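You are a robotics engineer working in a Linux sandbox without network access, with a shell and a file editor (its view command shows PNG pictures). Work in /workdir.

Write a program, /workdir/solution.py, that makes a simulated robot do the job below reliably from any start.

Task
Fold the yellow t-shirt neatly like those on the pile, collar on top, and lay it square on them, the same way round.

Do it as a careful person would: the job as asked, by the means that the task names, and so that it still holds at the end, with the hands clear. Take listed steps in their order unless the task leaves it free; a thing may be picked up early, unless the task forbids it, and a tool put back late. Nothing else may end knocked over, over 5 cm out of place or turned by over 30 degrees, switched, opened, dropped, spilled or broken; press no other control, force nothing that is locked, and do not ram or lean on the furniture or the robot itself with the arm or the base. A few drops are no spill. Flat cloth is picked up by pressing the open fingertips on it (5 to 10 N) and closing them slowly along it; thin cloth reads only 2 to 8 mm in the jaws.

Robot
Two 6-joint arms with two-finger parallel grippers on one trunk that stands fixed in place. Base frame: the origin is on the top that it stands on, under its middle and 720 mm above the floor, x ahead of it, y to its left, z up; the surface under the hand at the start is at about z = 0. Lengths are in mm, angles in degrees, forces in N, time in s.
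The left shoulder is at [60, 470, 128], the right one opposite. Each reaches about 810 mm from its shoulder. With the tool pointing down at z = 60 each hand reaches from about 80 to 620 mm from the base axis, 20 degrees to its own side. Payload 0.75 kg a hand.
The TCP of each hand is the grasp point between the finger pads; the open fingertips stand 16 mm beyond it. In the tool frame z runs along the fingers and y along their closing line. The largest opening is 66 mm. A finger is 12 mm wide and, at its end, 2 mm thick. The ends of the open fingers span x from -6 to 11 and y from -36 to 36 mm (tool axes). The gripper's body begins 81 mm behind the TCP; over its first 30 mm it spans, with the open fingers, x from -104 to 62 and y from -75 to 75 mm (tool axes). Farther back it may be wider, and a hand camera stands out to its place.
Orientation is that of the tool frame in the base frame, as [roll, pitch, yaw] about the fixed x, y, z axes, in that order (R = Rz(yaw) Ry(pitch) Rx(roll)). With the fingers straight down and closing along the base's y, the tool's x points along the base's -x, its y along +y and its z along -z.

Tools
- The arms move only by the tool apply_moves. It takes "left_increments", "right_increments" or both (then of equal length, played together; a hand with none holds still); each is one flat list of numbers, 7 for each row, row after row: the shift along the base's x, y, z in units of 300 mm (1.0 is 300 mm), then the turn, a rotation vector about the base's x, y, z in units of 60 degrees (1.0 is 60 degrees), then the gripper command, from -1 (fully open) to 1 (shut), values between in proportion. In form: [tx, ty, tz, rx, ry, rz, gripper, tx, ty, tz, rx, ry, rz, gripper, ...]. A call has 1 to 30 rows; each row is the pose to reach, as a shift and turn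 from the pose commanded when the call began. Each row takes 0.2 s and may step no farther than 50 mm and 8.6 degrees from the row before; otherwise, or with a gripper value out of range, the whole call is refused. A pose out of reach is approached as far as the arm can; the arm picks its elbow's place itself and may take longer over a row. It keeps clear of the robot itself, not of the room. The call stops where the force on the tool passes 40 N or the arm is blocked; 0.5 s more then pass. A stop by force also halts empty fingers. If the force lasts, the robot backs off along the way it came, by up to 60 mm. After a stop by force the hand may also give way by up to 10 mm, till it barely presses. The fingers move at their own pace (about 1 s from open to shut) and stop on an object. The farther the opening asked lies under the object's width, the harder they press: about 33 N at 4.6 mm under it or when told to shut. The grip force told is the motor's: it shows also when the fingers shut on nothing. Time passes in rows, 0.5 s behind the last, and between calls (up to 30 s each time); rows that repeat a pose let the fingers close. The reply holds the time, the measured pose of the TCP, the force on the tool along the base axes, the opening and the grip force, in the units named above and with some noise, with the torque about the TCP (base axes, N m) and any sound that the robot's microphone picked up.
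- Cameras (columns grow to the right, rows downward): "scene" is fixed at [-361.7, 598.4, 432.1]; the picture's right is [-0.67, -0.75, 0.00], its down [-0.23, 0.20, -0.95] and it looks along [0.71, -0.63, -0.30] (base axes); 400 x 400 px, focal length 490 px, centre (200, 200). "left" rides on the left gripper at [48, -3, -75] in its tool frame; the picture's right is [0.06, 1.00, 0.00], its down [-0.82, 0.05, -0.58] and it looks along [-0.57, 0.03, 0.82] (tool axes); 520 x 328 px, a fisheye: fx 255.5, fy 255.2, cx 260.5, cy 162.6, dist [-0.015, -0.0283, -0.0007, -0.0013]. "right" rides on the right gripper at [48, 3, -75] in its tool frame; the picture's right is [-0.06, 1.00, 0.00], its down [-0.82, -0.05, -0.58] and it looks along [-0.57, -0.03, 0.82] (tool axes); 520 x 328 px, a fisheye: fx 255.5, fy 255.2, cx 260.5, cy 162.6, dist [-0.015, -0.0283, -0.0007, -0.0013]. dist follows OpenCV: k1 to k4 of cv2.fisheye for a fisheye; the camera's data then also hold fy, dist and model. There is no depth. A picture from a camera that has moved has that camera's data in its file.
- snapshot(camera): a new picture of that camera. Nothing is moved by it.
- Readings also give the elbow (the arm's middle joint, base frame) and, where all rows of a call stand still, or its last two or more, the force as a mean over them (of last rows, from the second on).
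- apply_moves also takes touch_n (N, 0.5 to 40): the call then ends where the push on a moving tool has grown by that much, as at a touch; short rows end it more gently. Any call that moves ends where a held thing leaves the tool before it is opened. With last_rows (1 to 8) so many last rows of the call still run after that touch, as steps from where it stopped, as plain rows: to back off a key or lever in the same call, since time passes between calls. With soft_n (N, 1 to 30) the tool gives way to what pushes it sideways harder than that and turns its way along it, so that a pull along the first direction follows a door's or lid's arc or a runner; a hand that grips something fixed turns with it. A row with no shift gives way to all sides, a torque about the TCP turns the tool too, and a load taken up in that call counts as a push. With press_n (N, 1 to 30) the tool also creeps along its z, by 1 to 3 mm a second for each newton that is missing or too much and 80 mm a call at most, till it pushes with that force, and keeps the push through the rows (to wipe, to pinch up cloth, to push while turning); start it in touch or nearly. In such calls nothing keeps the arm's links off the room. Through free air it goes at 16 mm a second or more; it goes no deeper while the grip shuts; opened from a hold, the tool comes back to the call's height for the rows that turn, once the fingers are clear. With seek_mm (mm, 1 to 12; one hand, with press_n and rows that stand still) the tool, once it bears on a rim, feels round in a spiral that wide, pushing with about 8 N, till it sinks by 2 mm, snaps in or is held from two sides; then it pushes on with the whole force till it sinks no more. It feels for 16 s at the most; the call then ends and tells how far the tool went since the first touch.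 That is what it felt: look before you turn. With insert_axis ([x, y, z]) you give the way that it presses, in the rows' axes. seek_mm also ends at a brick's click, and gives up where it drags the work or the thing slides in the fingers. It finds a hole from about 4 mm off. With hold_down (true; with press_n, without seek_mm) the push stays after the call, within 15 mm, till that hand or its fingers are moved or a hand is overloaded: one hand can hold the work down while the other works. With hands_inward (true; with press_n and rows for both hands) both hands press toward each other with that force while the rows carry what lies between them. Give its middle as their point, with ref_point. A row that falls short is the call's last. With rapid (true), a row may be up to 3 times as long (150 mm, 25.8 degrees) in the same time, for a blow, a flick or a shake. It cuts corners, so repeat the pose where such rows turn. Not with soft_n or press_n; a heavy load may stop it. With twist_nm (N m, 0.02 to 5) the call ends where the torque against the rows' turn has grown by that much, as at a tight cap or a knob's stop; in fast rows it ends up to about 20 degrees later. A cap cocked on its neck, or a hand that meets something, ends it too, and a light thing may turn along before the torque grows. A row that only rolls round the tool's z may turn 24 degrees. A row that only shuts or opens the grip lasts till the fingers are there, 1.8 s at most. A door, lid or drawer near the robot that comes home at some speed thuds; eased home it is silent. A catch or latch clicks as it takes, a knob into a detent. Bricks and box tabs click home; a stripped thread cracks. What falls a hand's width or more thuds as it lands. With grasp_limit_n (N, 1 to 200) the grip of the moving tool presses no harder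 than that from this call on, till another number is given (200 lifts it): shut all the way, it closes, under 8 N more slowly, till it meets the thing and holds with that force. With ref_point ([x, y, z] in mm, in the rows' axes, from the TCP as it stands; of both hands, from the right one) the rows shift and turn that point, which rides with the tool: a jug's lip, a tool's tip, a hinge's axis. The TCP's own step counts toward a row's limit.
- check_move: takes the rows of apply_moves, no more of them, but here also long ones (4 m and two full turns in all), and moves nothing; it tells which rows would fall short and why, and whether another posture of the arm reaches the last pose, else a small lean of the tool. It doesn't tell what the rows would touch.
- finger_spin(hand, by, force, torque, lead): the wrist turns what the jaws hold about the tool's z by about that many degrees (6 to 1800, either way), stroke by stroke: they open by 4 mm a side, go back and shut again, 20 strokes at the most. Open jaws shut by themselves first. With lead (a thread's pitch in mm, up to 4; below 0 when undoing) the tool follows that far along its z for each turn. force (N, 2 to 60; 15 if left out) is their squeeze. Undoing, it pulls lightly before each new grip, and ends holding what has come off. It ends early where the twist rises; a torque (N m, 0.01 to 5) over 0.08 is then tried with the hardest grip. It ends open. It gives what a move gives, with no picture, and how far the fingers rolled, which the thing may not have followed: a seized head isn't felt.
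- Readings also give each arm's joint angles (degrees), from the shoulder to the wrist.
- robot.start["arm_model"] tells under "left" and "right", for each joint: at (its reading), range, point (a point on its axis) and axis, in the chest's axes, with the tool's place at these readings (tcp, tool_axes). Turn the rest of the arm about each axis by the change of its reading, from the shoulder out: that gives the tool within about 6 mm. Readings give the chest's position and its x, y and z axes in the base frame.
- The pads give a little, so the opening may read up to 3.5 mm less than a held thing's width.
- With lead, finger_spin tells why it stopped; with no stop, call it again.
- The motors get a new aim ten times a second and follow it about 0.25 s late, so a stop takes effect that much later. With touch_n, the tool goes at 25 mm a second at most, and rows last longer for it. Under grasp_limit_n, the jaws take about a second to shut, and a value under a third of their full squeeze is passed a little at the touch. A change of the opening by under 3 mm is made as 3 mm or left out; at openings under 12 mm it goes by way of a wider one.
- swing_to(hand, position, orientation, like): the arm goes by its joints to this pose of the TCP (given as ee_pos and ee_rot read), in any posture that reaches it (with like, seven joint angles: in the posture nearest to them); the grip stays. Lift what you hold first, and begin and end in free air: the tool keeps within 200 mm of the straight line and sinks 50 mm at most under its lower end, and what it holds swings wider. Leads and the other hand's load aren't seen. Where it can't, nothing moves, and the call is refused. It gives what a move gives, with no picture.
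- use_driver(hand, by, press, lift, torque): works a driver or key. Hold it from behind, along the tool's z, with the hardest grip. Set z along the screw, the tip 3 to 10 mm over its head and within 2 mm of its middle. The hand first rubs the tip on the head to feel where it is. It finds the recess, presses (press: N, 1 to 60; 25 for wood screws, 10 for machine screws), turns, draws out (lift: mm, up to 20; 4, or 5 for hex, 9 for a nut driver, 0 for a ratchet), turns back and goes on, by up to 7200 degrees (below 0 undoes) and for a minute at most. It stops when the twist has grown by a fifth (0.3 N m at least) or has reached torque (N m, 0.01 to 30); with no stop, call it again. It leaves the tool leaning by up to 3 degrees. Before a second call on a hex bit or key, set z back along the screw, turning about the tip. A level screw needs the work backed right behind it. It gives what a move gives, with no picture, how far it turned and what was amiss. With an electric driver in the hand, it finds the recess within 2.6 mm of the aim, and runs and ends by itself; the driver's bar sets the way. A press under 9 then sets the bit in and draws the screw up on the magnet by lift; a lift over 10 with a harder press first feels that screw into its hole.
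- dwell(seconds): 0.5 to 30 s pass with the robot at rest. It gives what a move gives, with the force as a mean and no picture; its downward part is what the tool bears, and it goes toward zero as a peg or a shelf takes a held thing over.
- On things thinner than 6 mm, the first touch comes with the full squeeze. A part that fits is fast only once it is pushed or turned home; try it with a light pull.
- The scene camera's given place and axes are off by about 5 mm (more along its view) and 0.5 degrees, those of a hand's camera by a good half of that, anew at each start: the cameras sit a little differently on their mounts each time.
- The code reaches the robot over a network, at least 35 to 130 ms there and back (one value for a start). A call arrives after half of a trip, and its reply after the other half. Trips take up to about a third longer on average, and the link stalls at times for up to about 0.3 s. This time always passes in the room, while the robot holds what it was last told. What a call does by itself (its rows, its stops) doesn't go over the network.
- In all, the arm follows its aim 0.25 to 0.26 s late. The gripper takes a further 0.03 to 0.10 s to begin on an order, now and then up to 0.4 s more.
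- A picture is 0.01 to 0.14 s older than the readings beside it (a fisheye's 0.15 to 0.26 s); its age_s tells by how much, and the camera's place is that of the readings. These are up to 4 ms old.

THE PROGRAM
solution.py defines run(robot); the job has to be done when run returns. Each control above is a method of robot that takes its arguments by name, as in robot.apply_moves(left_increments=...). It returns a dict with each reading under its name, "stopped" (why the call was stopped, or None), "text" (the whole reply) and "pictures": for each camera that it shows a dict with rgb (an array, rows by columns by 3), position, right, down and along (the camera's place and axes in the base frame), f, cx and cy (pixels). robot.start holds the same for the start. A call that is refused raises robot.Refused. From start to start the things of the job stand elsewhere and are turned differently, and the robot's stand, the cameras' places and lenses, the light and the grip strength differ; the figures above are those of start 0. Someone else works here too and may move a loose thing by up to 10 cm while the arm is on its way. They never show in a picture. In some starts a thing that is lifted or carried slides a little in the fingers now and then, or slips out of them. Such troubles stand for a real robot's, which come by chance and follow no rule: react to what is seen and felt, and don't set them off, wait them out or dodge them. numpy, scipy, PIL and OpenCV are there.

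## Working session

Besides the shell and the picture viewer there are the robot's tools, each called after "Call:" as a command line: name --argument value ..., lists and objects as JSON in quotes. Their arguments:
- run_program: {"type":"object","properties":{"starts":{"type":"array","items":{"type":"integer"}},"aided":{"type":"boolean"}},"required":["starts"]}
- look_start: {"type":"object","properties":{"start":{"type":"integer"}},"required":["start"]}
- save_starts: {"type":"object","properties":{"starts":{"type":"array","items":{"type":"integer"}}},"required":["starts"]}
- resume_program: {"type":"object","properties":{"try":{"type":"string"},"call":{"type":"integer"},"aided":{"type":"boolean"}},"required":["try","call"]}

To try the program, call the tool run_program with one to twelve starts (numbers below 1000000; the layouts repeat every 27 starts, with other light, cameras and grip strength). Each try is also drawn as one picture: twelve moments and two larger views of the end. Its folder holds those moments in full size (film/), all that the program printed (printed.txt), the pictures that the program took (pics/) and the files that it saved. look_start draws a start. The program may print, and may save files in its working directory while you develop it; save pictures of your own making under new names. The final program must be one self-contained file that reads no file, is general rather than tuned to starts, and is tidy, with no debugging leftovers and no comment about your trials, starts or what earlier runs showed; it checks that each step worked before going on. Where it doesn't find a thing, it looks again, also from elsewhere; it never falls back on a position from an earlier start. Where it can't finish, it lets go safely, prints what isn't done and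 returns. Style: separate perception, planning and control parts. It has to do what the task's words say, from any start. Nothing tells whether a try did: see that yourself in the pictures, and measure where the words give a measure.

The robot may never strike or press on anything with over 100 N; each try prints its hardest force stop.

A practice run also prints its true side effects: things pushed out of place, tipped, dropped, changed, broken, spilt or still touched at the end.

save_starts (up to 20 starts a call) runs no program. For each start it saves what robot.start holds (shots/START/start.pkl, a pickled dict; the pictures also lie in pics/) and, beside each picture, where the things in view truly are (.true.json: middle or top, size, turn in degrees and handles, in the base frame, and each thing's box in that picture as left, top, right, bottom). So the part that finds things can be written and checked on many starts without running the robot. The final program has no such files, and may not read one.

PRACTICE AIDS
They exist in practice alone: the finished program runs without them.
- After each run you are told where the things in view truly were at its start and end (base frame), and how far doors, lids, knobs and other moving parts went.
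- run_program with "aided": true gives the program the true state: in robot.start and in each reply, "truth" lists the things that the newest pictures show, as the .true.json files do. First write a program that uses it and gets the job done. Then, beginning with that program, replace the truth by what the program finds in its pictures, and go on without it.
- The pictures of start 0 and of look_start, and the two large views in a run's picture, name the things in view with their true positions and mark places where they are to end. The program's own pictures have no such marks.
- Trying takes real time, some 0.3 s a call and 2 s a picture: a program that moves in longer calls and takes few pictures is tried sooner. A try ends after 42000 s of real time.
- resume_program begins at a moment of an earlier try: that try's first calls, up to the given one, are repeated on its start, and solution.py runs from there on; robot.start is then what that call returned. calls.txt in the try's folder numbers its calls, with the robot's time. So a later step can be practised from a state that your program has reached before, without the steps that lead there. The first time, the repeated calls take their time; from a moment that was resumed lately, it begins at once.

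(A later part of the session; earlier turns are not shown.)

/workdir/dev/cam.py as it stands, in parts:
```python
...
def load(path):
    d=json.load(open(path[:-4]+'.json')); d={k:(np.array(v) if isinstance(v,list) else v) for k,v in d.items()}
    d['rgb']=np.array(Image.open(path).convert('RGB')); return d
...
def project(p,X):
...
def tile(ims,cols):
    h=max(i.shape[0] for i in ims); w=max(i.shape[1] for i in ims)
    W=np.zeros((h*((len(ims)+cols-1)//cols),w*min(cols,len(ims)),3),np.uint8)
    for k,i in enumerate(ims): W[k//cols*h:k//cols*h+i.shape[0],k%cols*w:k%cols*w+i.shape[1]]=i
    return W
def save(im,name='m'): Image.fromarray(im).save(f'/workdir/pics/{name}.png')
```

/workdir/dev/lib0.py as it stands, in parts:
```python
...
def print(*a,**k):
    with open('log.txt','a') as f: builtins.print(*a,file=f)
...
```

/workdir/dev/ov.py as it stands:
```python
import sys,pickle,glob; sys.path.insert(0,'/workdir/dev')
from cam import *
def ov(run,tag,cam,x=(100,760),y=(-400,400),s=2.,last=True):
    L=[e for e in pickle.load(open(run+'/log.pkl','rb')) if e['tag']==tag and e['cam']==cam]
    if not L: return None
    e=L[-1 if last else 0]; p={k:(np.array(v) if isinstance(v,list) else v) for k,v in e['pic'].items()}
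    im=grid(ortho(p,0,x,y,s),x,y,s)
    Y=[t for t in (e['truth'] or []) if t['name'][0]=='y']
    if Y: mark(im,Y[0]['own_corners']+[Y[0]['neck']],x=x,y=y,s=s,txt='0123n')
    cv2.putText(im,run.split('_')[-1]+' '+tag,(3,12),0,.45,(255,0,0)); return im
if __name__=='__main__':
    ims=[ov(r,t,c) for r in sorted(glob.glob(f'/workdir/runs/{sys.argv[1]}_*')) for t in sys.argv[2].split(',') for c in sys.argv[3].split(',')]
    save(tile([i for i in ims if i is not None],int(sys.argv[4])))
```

View /workdir/pics/m.png

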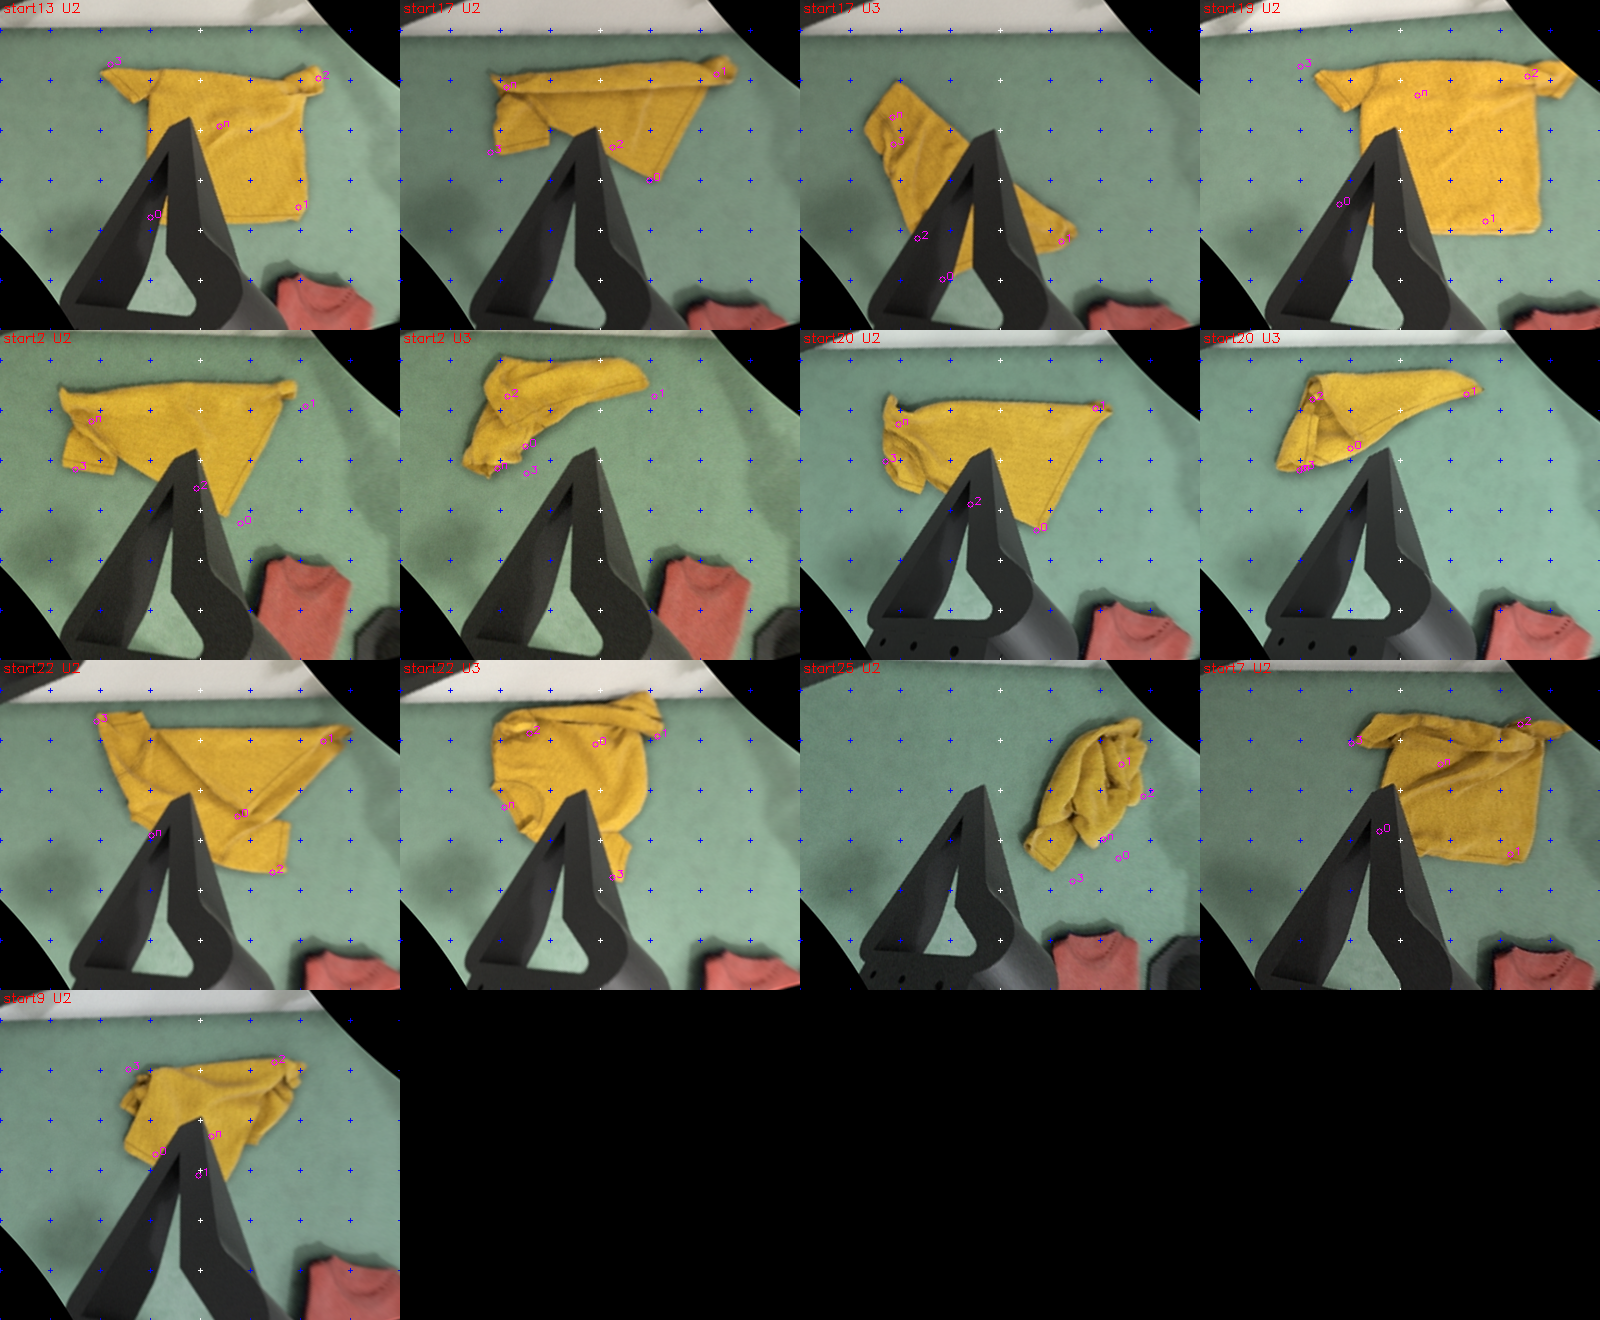

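```bash
cd /workdir; for s in 25 9 7 13 4; do echo == $s; grep -v "U2\|U3" runs/013_start$s/log.txt | cut -c1-210 | sed -n 2,18p | grep -v "above\|tail right"; done
```

```text
== 25
[2] t=3.6 real 10  l p[109.9 307.8  26.1] e[1.5 0.1 3.1] F[ 0.4 -1.   2.1] w66.1
[3] t=9.7 real 256  l p[109.7 307.5  18. ] e[ 0.8 -0.2 -5.9] F[ 0.4 -0.8  5.3] w3.0
[4] t=14.1 real 239  l p[392.8 106.3 526.8] e[  2.6  -4.4 -10. ] F[-4.6  2.6 -6.6] w2.7
[5] hang1 scene {'own_corners': [[431, 81, 172], [368, 105, 25], [458, 85, 63], [404, 103, 513]], 'neck': [421, 167, 296], 'lies_open': 0.14, 'top_z': 527}
[6] t=16.5 real 107  l p[397.6 299.6 348.5] e[ 3.4 -3.3 -1.1] F[ 3.  -2.1  3.4] w2.7
[7] tail scene {'own_corners': [[420, 211, 17], [343, 138, 2], [466, 163, 1], [402, 303, 330]], 'neck': [402, 331, 93], 'lies_open': 0.19, 'top_z': 340}
[9] t=19.4 real 121  r p[344.5 141.4  77.5] e[-1.3 -4.1 -6.4] F[-4.  -8.4  0.8] w66.1
[11] t=20.6 real 55  r p[345.7 144.9  24. ] e[-0.1 -0.6  3.1] F[-0.2  0.8  1.5] w66.1
[12] t=24.4 real 225  r p[350.8 151.8  15.5] e[ 5.   6.5 -6.3] F[-3.9 -9.1  5. ] w4.2
[13] pinched right {'own_corners': [[408, 211, 11], [325, 157, 1], [466, 162, 1], [401, 304, 329]], 'neck': [412, 333, 91], 'lies_open': 0.18, 'top_z': 339}
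gap 480.0
[14] t=29.2 real 248 stopped in row 19 (left hand): the held thing left the tool; the commanded pose is now the measured one l p[308.  240.6 334.1] e[-2.   0.6 -1.9] F[-0.6  0.1  0.1] w0.4 r p[ 316.8 -227.6  32
[15] hang scene {'own_corners': [[253, -235, 65], [285, -227, 286], [343, -284, 129], [287, -155, 1]], 'neck': [292, -200, 72], 'lies_open': 0.12, 'top_z': 332}
[16] t=32.4 real 152  l p[600.8 239.6  21.8] e[-8.6 -0.7 -6.2] F[-10.4   3.3  -1.4] w0.4 r p[ 603.  -240.1   25.4] e[-6.4  0.2 -2.6] F[-10.1  -3.1   2.1] w4.2
[17] t=34.4 real 107  l p[602.5 239.   21.5] e[-4.3 -1.1 -4.6] F[-7.3  2.7  0.4] w30.4 r p[ 603.3 -239.    25.6] e[-4.1  1.2 -1.6] F[4.8 2.5 0.5] w30.0
== 9
[2] t=4.2 real 19  l p[174.8 304.2  27. ] e[0.4 1.2 4. ] F[-1.1 -1.1  2.6] w65.9
[3] t=10.4 real 320  l p[175.3 303.5  18.8] e[ 0.8  0.1 -5.4] F[-0.2 -1.6  6.5] w4.2
[4] t=14.5 real 283  l p[393.1 107.8 527.1] e[ 2.9 -2.9 -9.7] F[-4.6  4.2 -7.4] w2.6
[5] hang1 scene {'own_corners': [[359, 57, 375], [389, 63, 299], [409, 24, 237], [401, 104, 517]], 'neck': [434, 123, 321], 'lies_open': 0.12, 'top_z': 543}
[6] t=18.3 real 237  l p[399.7 300.9 141.8] e[-0.3  0.9  2.8] F[ 0.8 -0.6  2.1] w2.6
[7] tail scene {'own_corners': [[368, 203, 2], [375, 125, 2], [427, 62, 1], [403, 310, 133]], 'neck': [391, 211, 5], 'lies_open': 0.21, 'top_z': 142}
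[9] t=20.8 real 131  r p[426.3  65.9  80.4] e[ 0.6 -4.3 -3.6] F[-5.8 -8.3 -0.4] w65.9
[11] t=22.0 real 58  r p[428.9  68.5  24.7] e[ 2.9 -2.2  3.4] F[1.3 1.  1.4] w65.9
[12] t=25.5 real 178  r p[427.1  77.9  16. ] e[ 0.2  7.9 -6.3] F[-5.  -6.   6.2] w5.1
[13] pinched right {'own_corners': [[368, 203, 2], [377, 124, 2], [432, 68, 3], [402, 310, 131]], 'neck': [391, 211, 5], 'lies_open': 0.19, 'top_z': 140}
gap 268.0
[14] t=28.8 real 178  l p[311.1 135.7 329.5] e[ 1.1  1.7 -6.5] F[-4.   6.1 -5.2] w2.6 r p[ 313.2 -119.2  322.5] e[  3.2  14.8 -13.5] F[ 0.5  0.  -2.3] w5.1
[15] hang scene {'own_corners': [[287, 91, 148], [308, 21, 82], [314, -137, 312], [313, 142, 319]], 'neck': [321, -6, 144], 'lies_open': 0.17, 'top_z': 330}
[16] t=32.2 real 187  l p[599.7 138.8  20.9] e[-6.2  2.3 -6.4] F[-9.   4.9  2.6] w2.6 r p[ 599.9 -129.9   25.4] e[-6.   6.6 -1.9] F[-0.8 -0.1  2.8] w5.1
[17] t=33.3 real 68  l p[603.5 139.9  23.9] e[-0.5  2.7 -1.5] F[-4.6  2.4  3.4] w30.1 r p[ 600.7 -130.1   25.4] e[-3.4  4.4 -1.3] F[0.  0.9 1.3] w30.1
== 7
[2] t=3.5 real 15  l p[186.  114.3  27. ] e[-1.6  0.5  4. ] F[-1.  -1.5  2.1] w66.1
[3] t=9.7 real 293  l p[185.7 113.7  19.8] e[-1.4 -0.2 -4.4] F[-1.4  1.1  5.5] w4.2
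[4] t=13.7 real 216  l p[394.2 106.2 527.8] e[ 4.  -4.5 -9. ] F[-4.2  4.5 -8. ] w4.2
[5] hang1 scene {'own_corners': [[426, 109, 189], [377, 97, 37], [444, 67, 76], [405, 105, 515]], 'neck': [409, 153, 306], 'lies_open': 0.14, 'top_z': 533}
[6] t=16.4 real 117  l p[396.9 299.9 333.3] e[ 2.5 -2.9 -4.4] F[ 3.8 -3.1  2.5] w3.9
[7] tail scene {'own_corners': [[403, 227, 5], [400, 134, 2], [453, 130, 1], [402, 308, 321]], 'neck': [396, 316, 87], 'lies_open': 0.22, 'top_z': 333}
[9] t=19.3 real 96  r p[443.1 130.7  72.5] e[-2.5 -3.7 -8.9] F[-7.3 -9.9  0.3] w66.1
[11] t=20.5 real 46  r p[445.  132.8  23.2] e[-0.9 -2.1  4.3] F[1.8 1.6 2.4] w66.1
[12] t=26.7 real 369  r p[447.  144.4  17.6] e[ 1.4 10.2 -2.6] F[-4.6 -4.4  5.6] w6.4
[13] pinched right {'own_corners': [[419, 226, 6], [424, 137, 1], [446, 148, 1], [401, 310, 321]], 'neck': [411, 314, 86], 'lies_open': 0.19, 'top_z': 332}
gap 468.0
[14] t=27.5 real 47  l p[396.2 301.4 302.6] e[ 86.2  67.4 -33.4] F[ 0.6 -0.5  2.2] w3.9 r p[445.7 142.9  13.6] e[ 135.7  376.9 -322.4] F[-3.4 -3.6  1.6] w6.4 right hand out of reach, approached as far as the ar
[15] hang scene {'own_corners': [[420, 226, 3], [423, 136, 1], [445, 147, 1], [401, 310, 290]], 'neck': [403, 318, 56], 'lies_open': 0.2, 'top_z': 302}
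[16] t=33.5 real 325  l p[593.8 217.   19.5] e[-15.6 -17.3  -8.5] F[-10.3  -0.4   0.3] w3.9 r p[ 595.4 -209.9   32.2] e[-14.   24.4   4.2] F[-10.5   0.   -0.8] w6.2
[17] t=40.3 real 224  l p[588.3 203.7  18.8] e[-16.4 -25.4  -6.6] F[ 4.4 -0.9 -0.1] w30.0 r p[ 608.9 -232.4   34.3] e[ 3.7 -5.4  5.1] F[ 1.7  0.  -0.2] w30.2 left hand out of reach, approached as far as the arm
== 13
[2] t=3.4 real 25  l p[154.8 279.   29.3] e[-1.  -0.8  6.3] F[ 0.2 -0.3  1.2] w66.0
[3] t=9.6 real 329  l p[155.1 278.1  18.7] e[-0.4 -1.4 -6.2] F[-0.1 -0.5  6.6] w3.9
[4] t=13.9 real 256  l p[385.9 100.8 527.9] e[-4.3 -9.9 -8.9] F[-4.8  2.8 -5.4] w3.9
[5] hang1 scene {'own_corners': [[388, 32, 187], [350, 102, 36], [435, 64, 69], [390, 93, 525]], 'neck': [409, 149, 299], 'lies_open': 0.12, 'top_z': 537}
[6] t=16.6 real 135  l p[398.4 300.  334.2] e[ 4.  -2.8 -4.5] F[ 3.8 -1.6  1.7] w3.7
[7] tail scene {'own_corners': [[385, 179, 18], [367, 133, 2], [462, 114, 1], [403, 301, 324]], 'neck': [435, 316, 75], 'lies_open': 0.2, 'top_z': 332}
[9] t=19.7 real 113  r p[458.4 113.4  76.4] e[ 3.5 -5.4 -5.5] F[-6.7 -9.7  0.1] w66.0
[11] t=21.1 real 56  r p[457.1 116.2  22.6] e[ 2.2 -2.6  3.7] F[1.8 1.7 2.2] w66.0
[12] t=24.7 real 179  r p[456.1 129.3  18.7] e[ 0.6 11.3 -1.3] F[-6.5 -7.7  6.8] w5.3
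[13] pinched right {'own_corners': [[386, 184, 17], [370, 133, 2], [456, 124, 9], [402, 302, 324]], 'neck': [434, 319, 75], 'lies_open': 0.18, 'top_z': 332}
gap 469.0
[14] t=29.3 real 236  l p[308.8 236.6 337.1] e[-1.2  2.1  1.1] F[-3.2  0.5 -4.5] w3.7 r p[ 312.1 -213.1  330.5] e[ 2.1 21.4 -5.5] F[3.8 6.8 3.7] w5.1
[15] hang scene {'own_corners': [[321, 91, 23], [308, -195, 50], [312, -224, 326], [308, 237, 323]], 'neck': [310, -8, 211], 'lies_open': 0.13, 'top_z': 351}
[16] t=32.8 real 184  l p[599.2 226.4  25.6] e[-10.2  -8.4  -2.4] F[-1.3 -2.2  0.9] w3.7 r p[ 602.8 -219.6   23.9] e[-6.6 15.2 -4.1] F[-2.7  2.1  2.5] w5.1
[17] t=34.4 real 88  l p[602.4 237.   22.1] e[-3.9  4.7 -5.2] F[ 2.9 -0.7  0.6] w29.7 r p[ 603.7 -218.4   21.1] e[-3.7 11.8 -5.7] F[8.3 3.1 1.1] w30.1
== 4
[2] t=3.7 real 17  l p[113.   77.6  26. ] e[0.9 1.7 3. ] F[-0.7 -0.7  0.9] w66.0
[3] t=7.0 real 158  l p[109.1  76.3  19.2] e[-3.2 -0.1 -4.7] F[-0.4 -0.1  5.9] w4.2
[4] t=11.2 real 214  l p[390.8 105.  526.6] e[  0.6  -5.7 -10.2] F[-4.5  3.5 -7.2] w4.0
[5] hang1 scene {'own_corners': [[353, 40, 368], [371, 60, 230], [472, 99, 170], [397, 106, 518]], 'neck': [361, 105, 314], 'lies_open': 0.11, 'top_z': 544}
[6] t=14.7 real 212  l p[397.1 300.9 210.5] e[-1.3  0.1  4.6] F[ 0.8 -1.2  1.9] w4.0
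[7] tail scene {'own_corners': [[335, 278, 26], [375, 148, 1], [496, 126, 1], [398, 312, 203]], 'neck': [413, 266, 14], 'lies_open': 0.18, 'top_z': 212}
```

```bash
cd /workdir; python3 - <<'E'
import sys,pickle,glob; sys.path.insert(0,'/workdir/dev')
from cam import *
ims=[]
for s in (13,19,7,9,25,22,17,2,20,1,4,6):
    L=pickle.load(open(f'runs/013_start{s}/log.pkl','rb'))
    for e in L:
        if e['cam']=='scene' and e['tag'] in('hang1','hang'):
            p={k:(np.array(v) if isinstance(v,list) else v) for k,v in e['pic'].items()}
            c=project(p,np.array([400,100,280]) if e['tag']=='hang1' else np.array([310,0,180])).astype(int)
            im=np.pad(p['rgb'],((200,200),(200,200),(0,0)))[c[1]+200-140:c[1]+200+140,c[0]+200-125:c[0]+200+125].copy()
            cv2.putText(im,str(s),(3,12),0,.5,(255,0,0)); ims.append(im)
save(tile(ims,6))
E
```

```text
(no output)
```

View /workdir/pics/m.png

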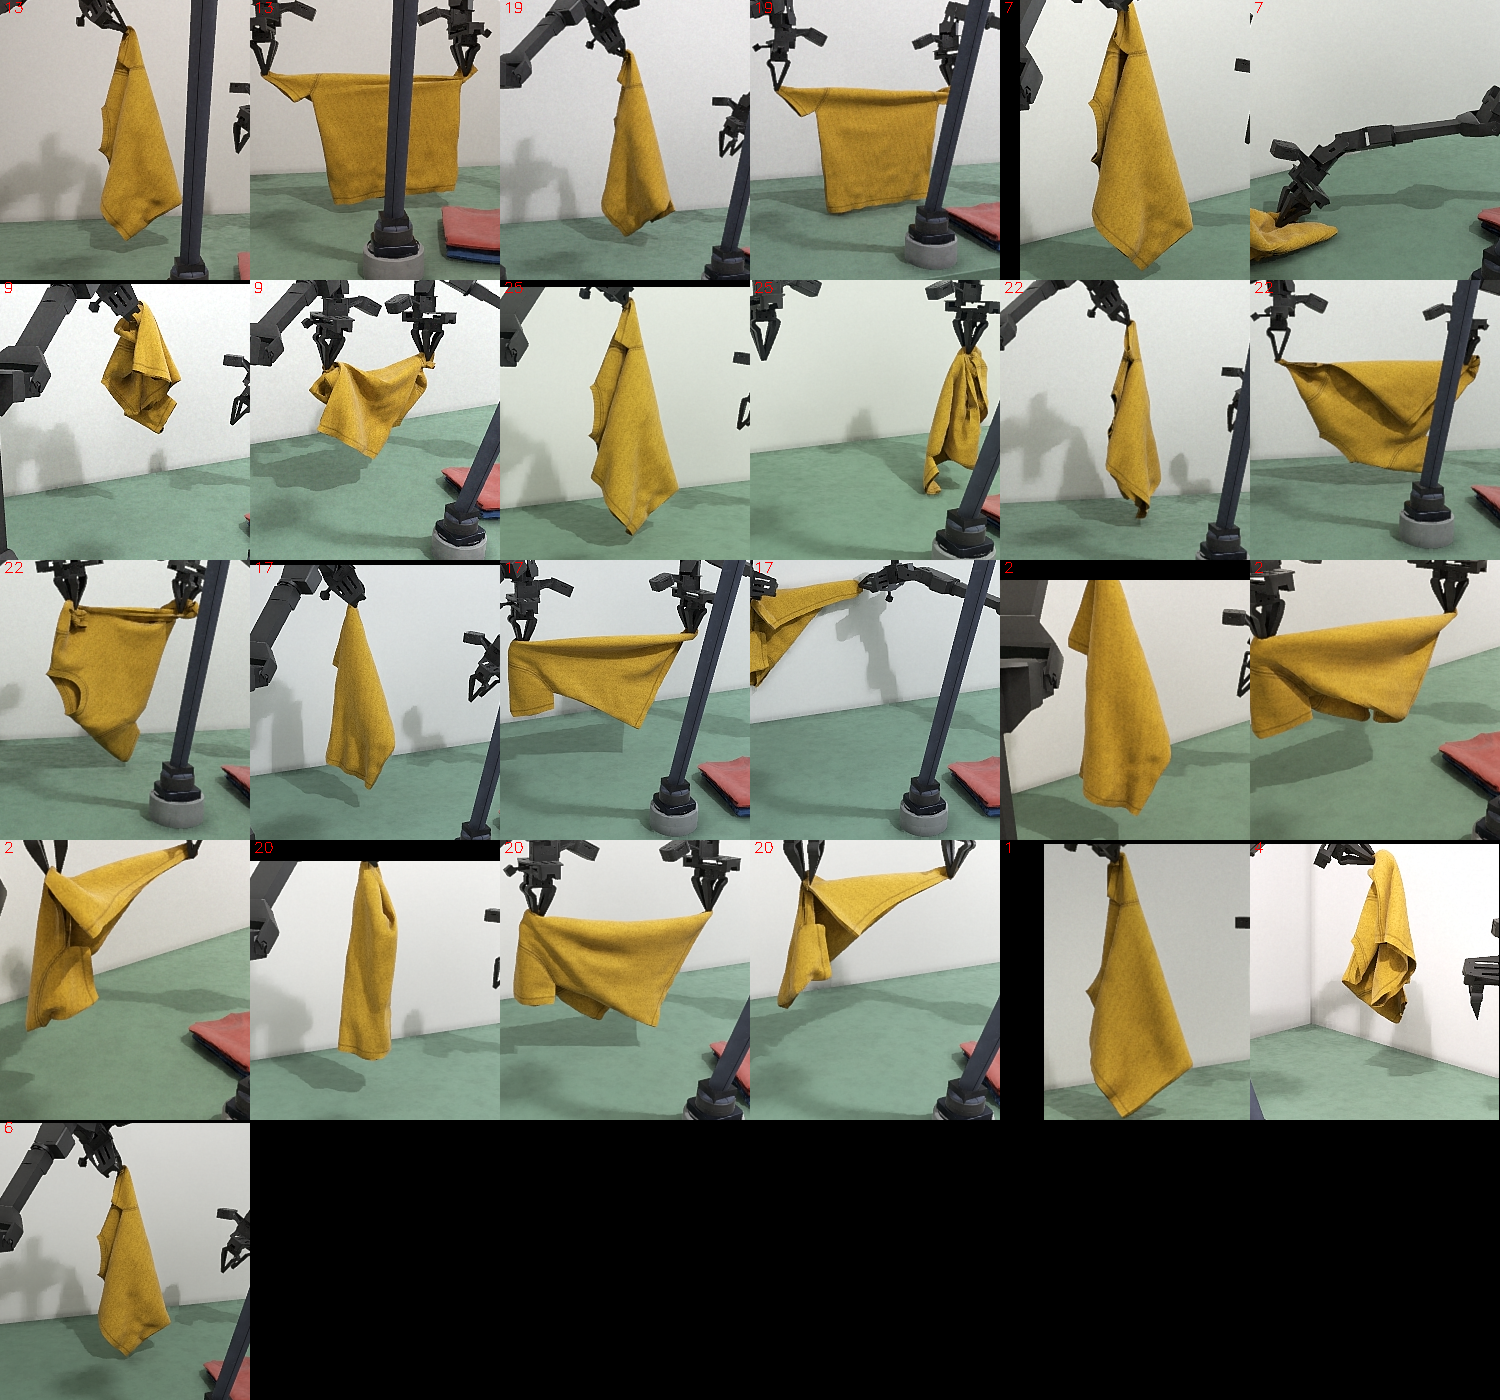

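```bash
cd /workdir; python3 - <<'E'
import sys,pickle,glob; sys.path.insert(0,'/workdir/dev')
from ov import *
ims=[]
for s in (13,19,7,25,22,1,6,17):
    L=pickle.load(open(f'runs/013_start{s}/log.pkl','rb'))
    for e in L:
        if e['cam']=='right' and e['tag'] in('tail',):
            p={k:(np.array(v) if isinstance(v,list) else v) for k,v in e['pic'].items()}
            im=cv2.resize(p['rgb'][:230,130:390],None,fx=1.5,fy=1.5,interpolation=cv2.INTER_CUBIC)
            Y=[t for t in e['truth'] if t['name'][0]=='y'][0]
            for k,q in enumerate(Y['own_corners']):
                u=(project(p,q)-[130,0])*1.5; cv2.putText(im,str(k),tuple(u.astype(int)),0,.4,(255,0,255))
            cv2.putText(im,str(s),(3,12),0,.5,(255,0,0)); ims.append(im)
save(tile(ims,4))
E
```

```text
(no output)
```

View /workdir/pics/m.png

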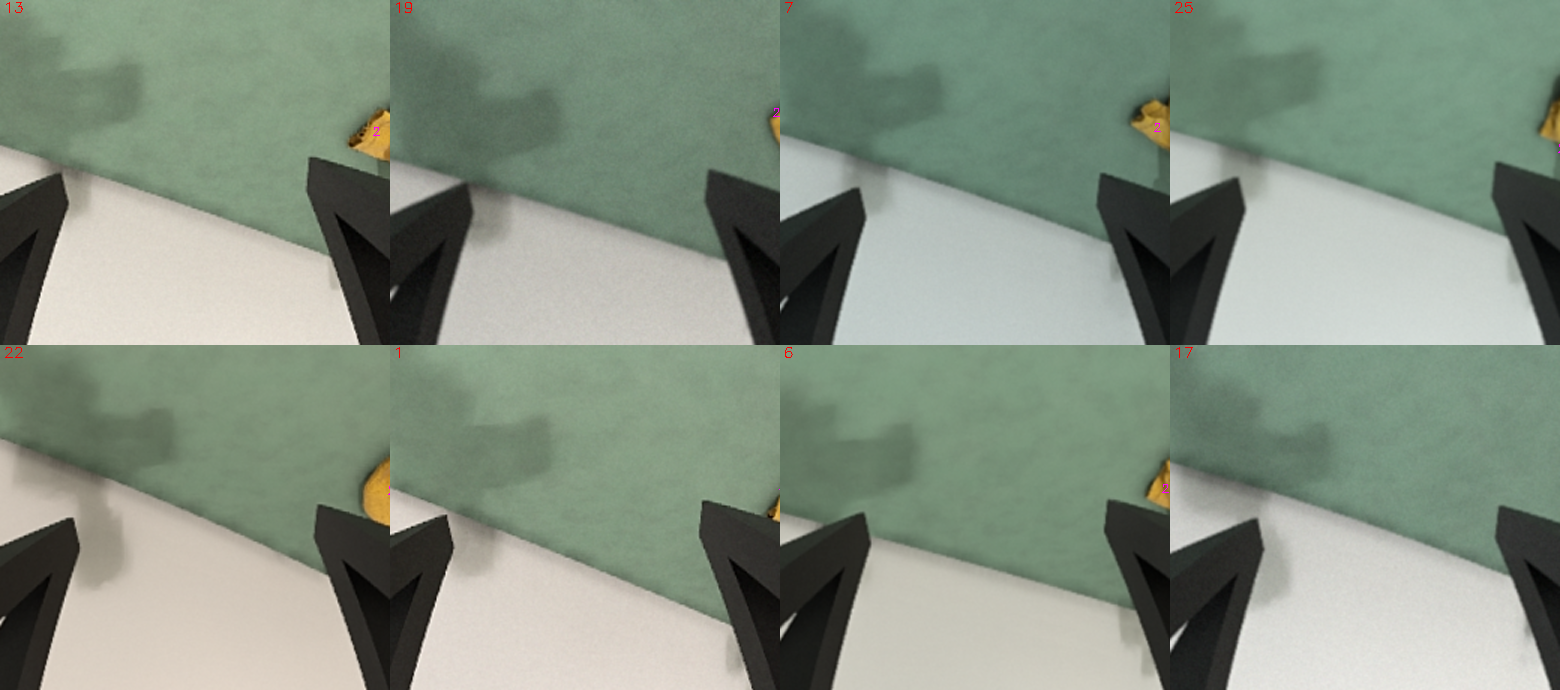

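```bash
cd /workdir; python3 - <<'E'
import sys,pickle,glob; sys.path.insert(0,'/workdir/dev')
from ov import *
ims=[]
for s in (13,19,7,25,22,1,6):
    L=pickle.load(open(f'runs/013_start{s}/log.pkl','rb'))
    for e in L:
        if e['cam']=='right' and e['tag'] in('tail','above'):
            p={k:(np.array(v) if isinstance(v,list) else v) for k,v in e['pic'].items()}
            im=p['rgb'].copy()
            Y=[t for t in e['truth'] if t['name'][0]=='y'][0]
            for k,q in enumerate(Y['own_corners']):
                u=(project(p,q)); cv2.putText(im,str(k),tuple(u.astype(int)),0,.4,(255,0,255))
            cv2.putText(im,str(s),(3,12),0,.5,(255,0,0)); ims.append(im)
save(tile(ims,3))
E
```

```text
(no output)
```

View /workdir/pics/m.png

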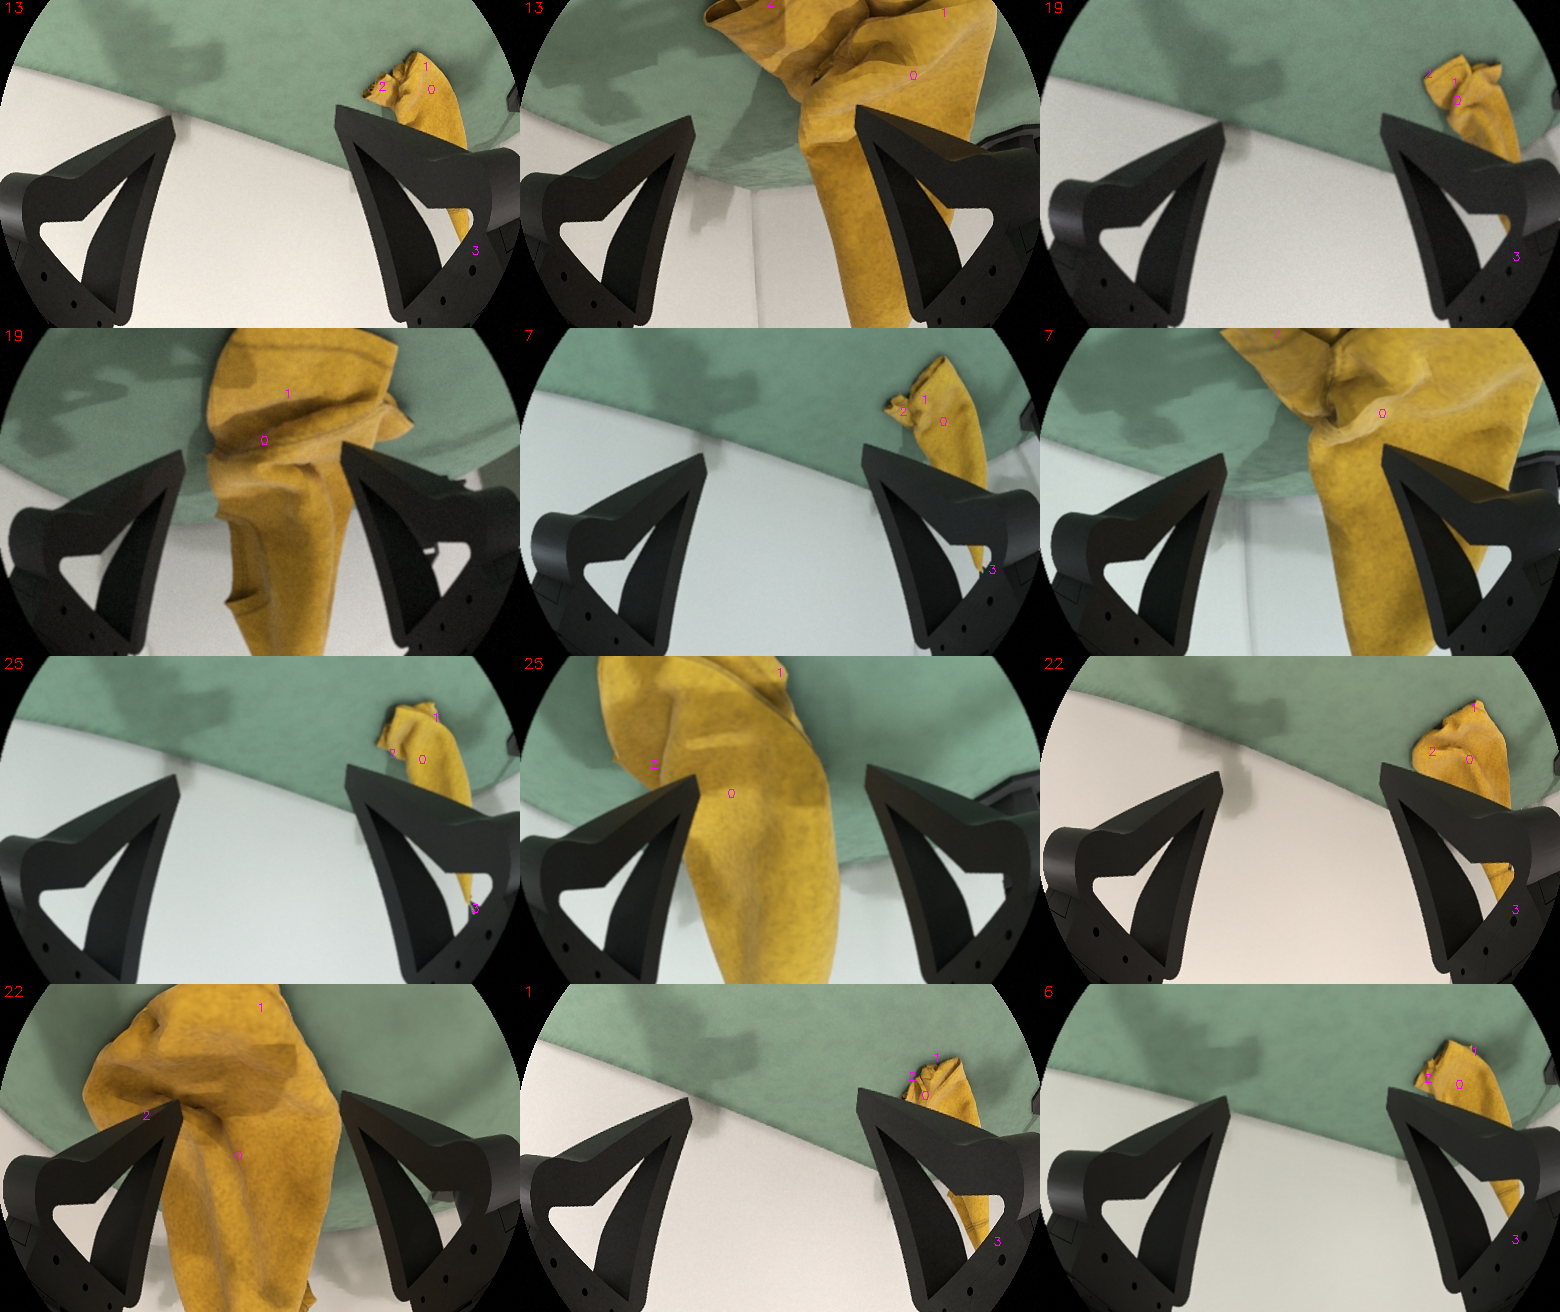

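```bash
cd /workdir; cp solution.py dev/exp13.py; cat > solution.py <<'E'
import time
def run(robot):
    t=time.time(); robot.dwell(seconds=8); print('from',round(t%10000),'to',round(time.time()%10000))
E
```

```text
(no output)
```

Call:
run_program --starts '[13]' --aided true

```text
start 13: the program ran to its end; ended at 9 s after 1 calls; force stops 0; side effects: none; picture: runs/014_start13/film.png
truly, at the start (base frame, mm): yellow t-shirt middle [209.0, 184.0, 22.0], its own corners (two of the hem, then the upper outer ends) [[162.0, 154.0, 3.0], [212.0, 190.0, 2.0], [250.0, 127.0, 1.0], [149.0, 292.0, 2.0]], the middle of its top edge [250.0, 225.0, 2.0], 22% lying open; folded t-shirt middle [114.0, -205.0, 31.0], turned -105.0 degrees; folded t-shirt middle [110.0, -213.0, 10.0], turned -108.0 degrees
truly, at the end (base frame, mm): yellow t-shirt middle [209.0, 184.0, 22.0], its own corners (two of the hem, then the upper outer ends) [[162.0, 154.0, 3.0], [212.0, 190.0, 2.0], [250.0, 127.0, 1.0], [149.0, 292.0, 2.0]], the middle of its top edge [250.0, 225.0, 2.0], 22% lying open; folded t-shirt middle [114.0, -205.0, 31.0], turned -105.0 degrees; folded t-shirt middle [110.0, -213.0, 10.0], turned -108.0 degrees
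from 5465 to 5490
```

Call:
run_program --starts '[22]' --aided true

```text
start 22: the program ran to its end; ended at 9 s after 1 calls; force stops 0; side effects: none; picture: runs/015_start22/film.png
truly, at the start (base frame, mm): yellow t-shirt middle [108.0, 158.0, 22.0], its own corners (two of the hem, then the upper outer ends) [[61.0, 128.0, 3.0], [111.0, 164.0, 2.0], [149.0, 101.0, 1.0], [49.0, 266.0, 1.0]], the middle of its top edge [149.0, 199.0, 2.0], 22% lying open; folded t-shirt middle [70.0, -258.0, 31.0], turned -99.0 degrees; folded t-shirt middle [67.0, -271.0, 10.0], turned -101.0 degrees
truly, at the end (base frame, mm): yellow t-shirt middle [108.0, 158.0, 22.0], its own corners (two of the hem, then the upper outer ends) [[61.0, 128.0, 3.0], [111.0, 164.0, 2.0], [149.0, 101.0, 1.0], [49.0, 266.0, 1.0]], the middle of its top edge [149.0, 199.0, 2.0], 22% lying open; folded t-shirt middle [70.0, -258.0, 31.0], turned -99.0 degrees; folded t-shirt middle [67.0, -271.0, 10.0], turned -101.0 degrees
from 5536 to 5564
```

```bash
cd /workdir; python3 - <<'E'
import sys,pickle,glob,json; sys.path.insert(0,'/workdir/dev')
from ov import *
np.set_printoptions(precision=0,suppress=True,linewidth=200)
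for s in (13,19,17,2,20,22):
    L=pickle.load(open(f'runs/013_start{s}/log.pkl','rb'))
    for e in L:
        if e['cam']=='left' and e['tag'] in('U2','U3'):
            Y=[t for t in e['truth'] if t['name'][0]=='y'][0]
            P=np.array(Y['own_corners']+[Y['neck']]); n='h0 h1 s2 s3 n'.split()
            print(s,e['tag'],' '.join(f'{n[i]}-{n[j]}:{np.linalg.norm(P[i]-P[j]):.0f}' for i in range(5) for j in range(i+1,5)))
print(Y)
names={}
for i in range(27):
    T=json.load(open(f'shots/{i}/pics/000_scene.true.json'))['things']
    for c in('left','right'): T+=json.load(open(f'shots/{i}/pics/000_{c}.true.json'))['things']
    for t in T: names.setdefault(t['name'],set()).add(i)
    F=[t for t in T if t['name'][0]=='f']
    if F:
        f=max(F,key=lambda t:t['centre'][2]); 
        if i==0: print(f)
        a=np.radians(f.get('yaw',f.get('turn',0))+90); u=np.array([np.cos(a),np.sin(a)]); v=np.array([-u[1],u[0]]); c=np.array(f['centre'][:2])
        print(i,c,round(np.degrees(a)),'far-left',c+115*u+95*v,'far-right',c+115*u-95*v,'near-left',c-115*u+95*v)
print(names)
E
```

```text
13 U2 h0-h1:297 h0-s2:436 h0-s3:316 h0-n:228 h1-s2:262 h1-s3:473 h1-n:227 s2-s3:418 s2-n:220 s3-n:251
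19 U2 h0-h1:294 h0-s2:455 h0-s3:286 h0-n:267 h1-s2:303 h1-s3:483 h1-n:286 s2-s3:454 s2-n:223 s3-n:241
17 U2 h0-h1:252 h0-s2:101 h0-s3:323 h0-n:342 h1-s2:255 h1-s3:478 h1-n:421 s2-s3:243 s2-n:243 s3-n:134
17 U3 h0-h1:249 h0-s2:95 h0-s3:287 h0-n:338 h1-s2:287 h1-s3:387 h1-n:418 s2-s3:195 s2-n:247 s3-n:53
2 U2 h0-h1:268 h0-s2:113 h0-s3:347 h0-n:361 h1-s2:274 h1-s3:477 h1-n:429 s2-s3:244 s2-n:249 s3-n:102
2 U3 h0-h1:281 h0-s2:108 h0-s3:64 h0-n:74 h1-s2:294 h1-s3:298 h1-n:346 s2-s3:158 s2-n:145 s3-n:61
20 U2 h0-h1:271 h0-s2:142 h0-s3:333 h0-n:348 h1-s2:314 h1-s3:433 h1-n:395 s2-s3:191 s2-n:215 s3-n:77
20 U3 h0-h1:257 h0-s2:124 h0-s3:104 h0-n:115 h1-s2:310 h1-s3:361 h1-n:367 s2-s3:139 s2-n:148 s3-n:44
22 U2 h0-h1:230 h0-s2:133 h0-s3:341 h0-n:175 h1-s2:282 h1-s3:457 h1-n:393 s2-s3:465 s2-n:253 s3-n:255
22 U3 h0-h1:125 h0-s2:135 h0-s3:268 h0-n:221 h1-s2:256 h1-s3:296 h1-n:337 s2-s3:333 s2-n:157 s3-n:257
{'name': 'yellow t-shirt', 'centre': [547.0, 40.0, 10.0], 'corners': [[640.0, 190.0, 14.0], [500.0, 220.0, 4.0], [314.0, -33.0, 8.0], [632.0, -117.0, 7.0]], 'top_z': 42.0, 'own_corners': [[592.0, 10.0, 2.0], [608.0, -114.0, 9.0], [613.0, 142.0, 20.0], [326.0, -25.0, 1.0]], 'lies_open': 0.57, 'neck': [465.0, 191.0, 2.0]}
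{'name': 'folded t-shirt', 'centre': [153.0, -220.0, 31.0], 'size': [189.0, 229.0, 21.0], 'yaw': -62.0, 'tilt': 0, 'foot_top_z': [21.0, 42.0], 'box': [275, 224, 393, 273]}
0 [ 153. -220.] 28 far-left [210. -82.] far-right [ 299. -250.] near-left [   7. -190.]
1 [ 124. -203.] 31 far-left [174. -62.] far-right [ 272. -225.] near-left [ -24. -181.]
2 [ 171. -217.] -14 far-left [ 306. -153.] far-right [ 260. -337.] near-left [ 82. -97.]
3 [ 142. -238.] 18 far-left [ 222. -112.] far-right [ 281. -293.] near-left [   3. -183.]
4 [ 136. -240.] 1 far-left [ 249. -143.] far-right [ 253. -333.] near-left [  19. -147.]
6 [ 144. -160.] -3 far-left [264. -71.] far-right [ 254. -261.] near-left [ 34. -59.]
7 [  96. -243.] -3 far-left [ 216. -154.] far-right [ 206. -344.] near-left [ -14. -142.]
8 [ 153. -246.] 1 far-left [ 266. -149.] far-right [ 270. -339.] near-left [  36. -153.]
9 [ 155. -223.] -11 far-left [ 286. -152.] far-right [ 250. -338.] near-left [  60. -108.]
10 [  78. -207.] 17 far-left [160. -83.] far-right [ 216. -264.] near-left [ -60. -150.]
11 [ 122. -217.] 20 far-left [198. -88.] far-right [ 263. -267.] near-left [ -19. -167.]
12 [ 153. -246.] -9 far-left [ 281. -170.] far-right [ 252. -358.] near-left [  54. -134.]
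13 [ 114. -205.] -15 far-left [ 250. -143.] far-right [ 200. -327.] near-left [ 28. -83.]
15 [ 180. -246.] -11 far-left [ 311. -175.] far-right [ 275. -361.] near-left [  85. -131.]
16 [ 161. -203.] 5 far-left [267. -98.] far-right [ 284. -288.] near-left [  38. -118.]
17 [  59. -225.] -5 far-left [ 182. -140.] far-right [ 165. -330.] near-left [ -47. -120.]
18 [ 132. -219.] 7 far-left [ 235. -111.] far-right [ 258. -299.] near-left [   6. -139.]
19 [  84. -214.] 3 far-left [ 194. -113.] far-right [ 204. -303.] near-left [ -36. -125.]
20 [ 111. -218.] -16 far-left [ 248. -158.] far-right [ 195. -341.] near-left [ 27. -95.]
21 [  53. -247.] -7 far-left [ 179. -167.] far-right [ 156. -355.] near-left [ -50. -139.]
22 [  70. -258.] -9 far-left [ 198. -182.] far-right [ 169. -370.] near-left [ -29. -146.]
23 [ 141. -254.] 5 far-left [ 247. -149.] far-right [ 264. -339.] near-left [  18. -169.]
24 [ 129. -215.] -13 far-left [ 262. -148.] far-right [ 220. -333.] near-left [ 38. -97.]
25 [  79. -225.] 3 far-left [ 189. -124.] far-right [ 199. -314.] near-left [ -41. -136.]
26 [ 117. -207.] 29 far-left [172. -68.] far-right [ 264. -234.] near-left [ -30. -180.]
{'yellow t-shirt': {0, 1, 2, 3, 4, 5, 6, 7, 8, 9, 10, 11, 12, 13, 14, 15, 16, 17, 18, 19, 20, 21, 22, 23, 24, 25, 26}, 'folded t-shirt': {0, 1, 2, 3, 4, 6, 7, 8, 9, 10, 11, 12, 13, 15, 16, 17, 18, 19, 20, 21, 22, 23, 24, 25, 26}}
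```

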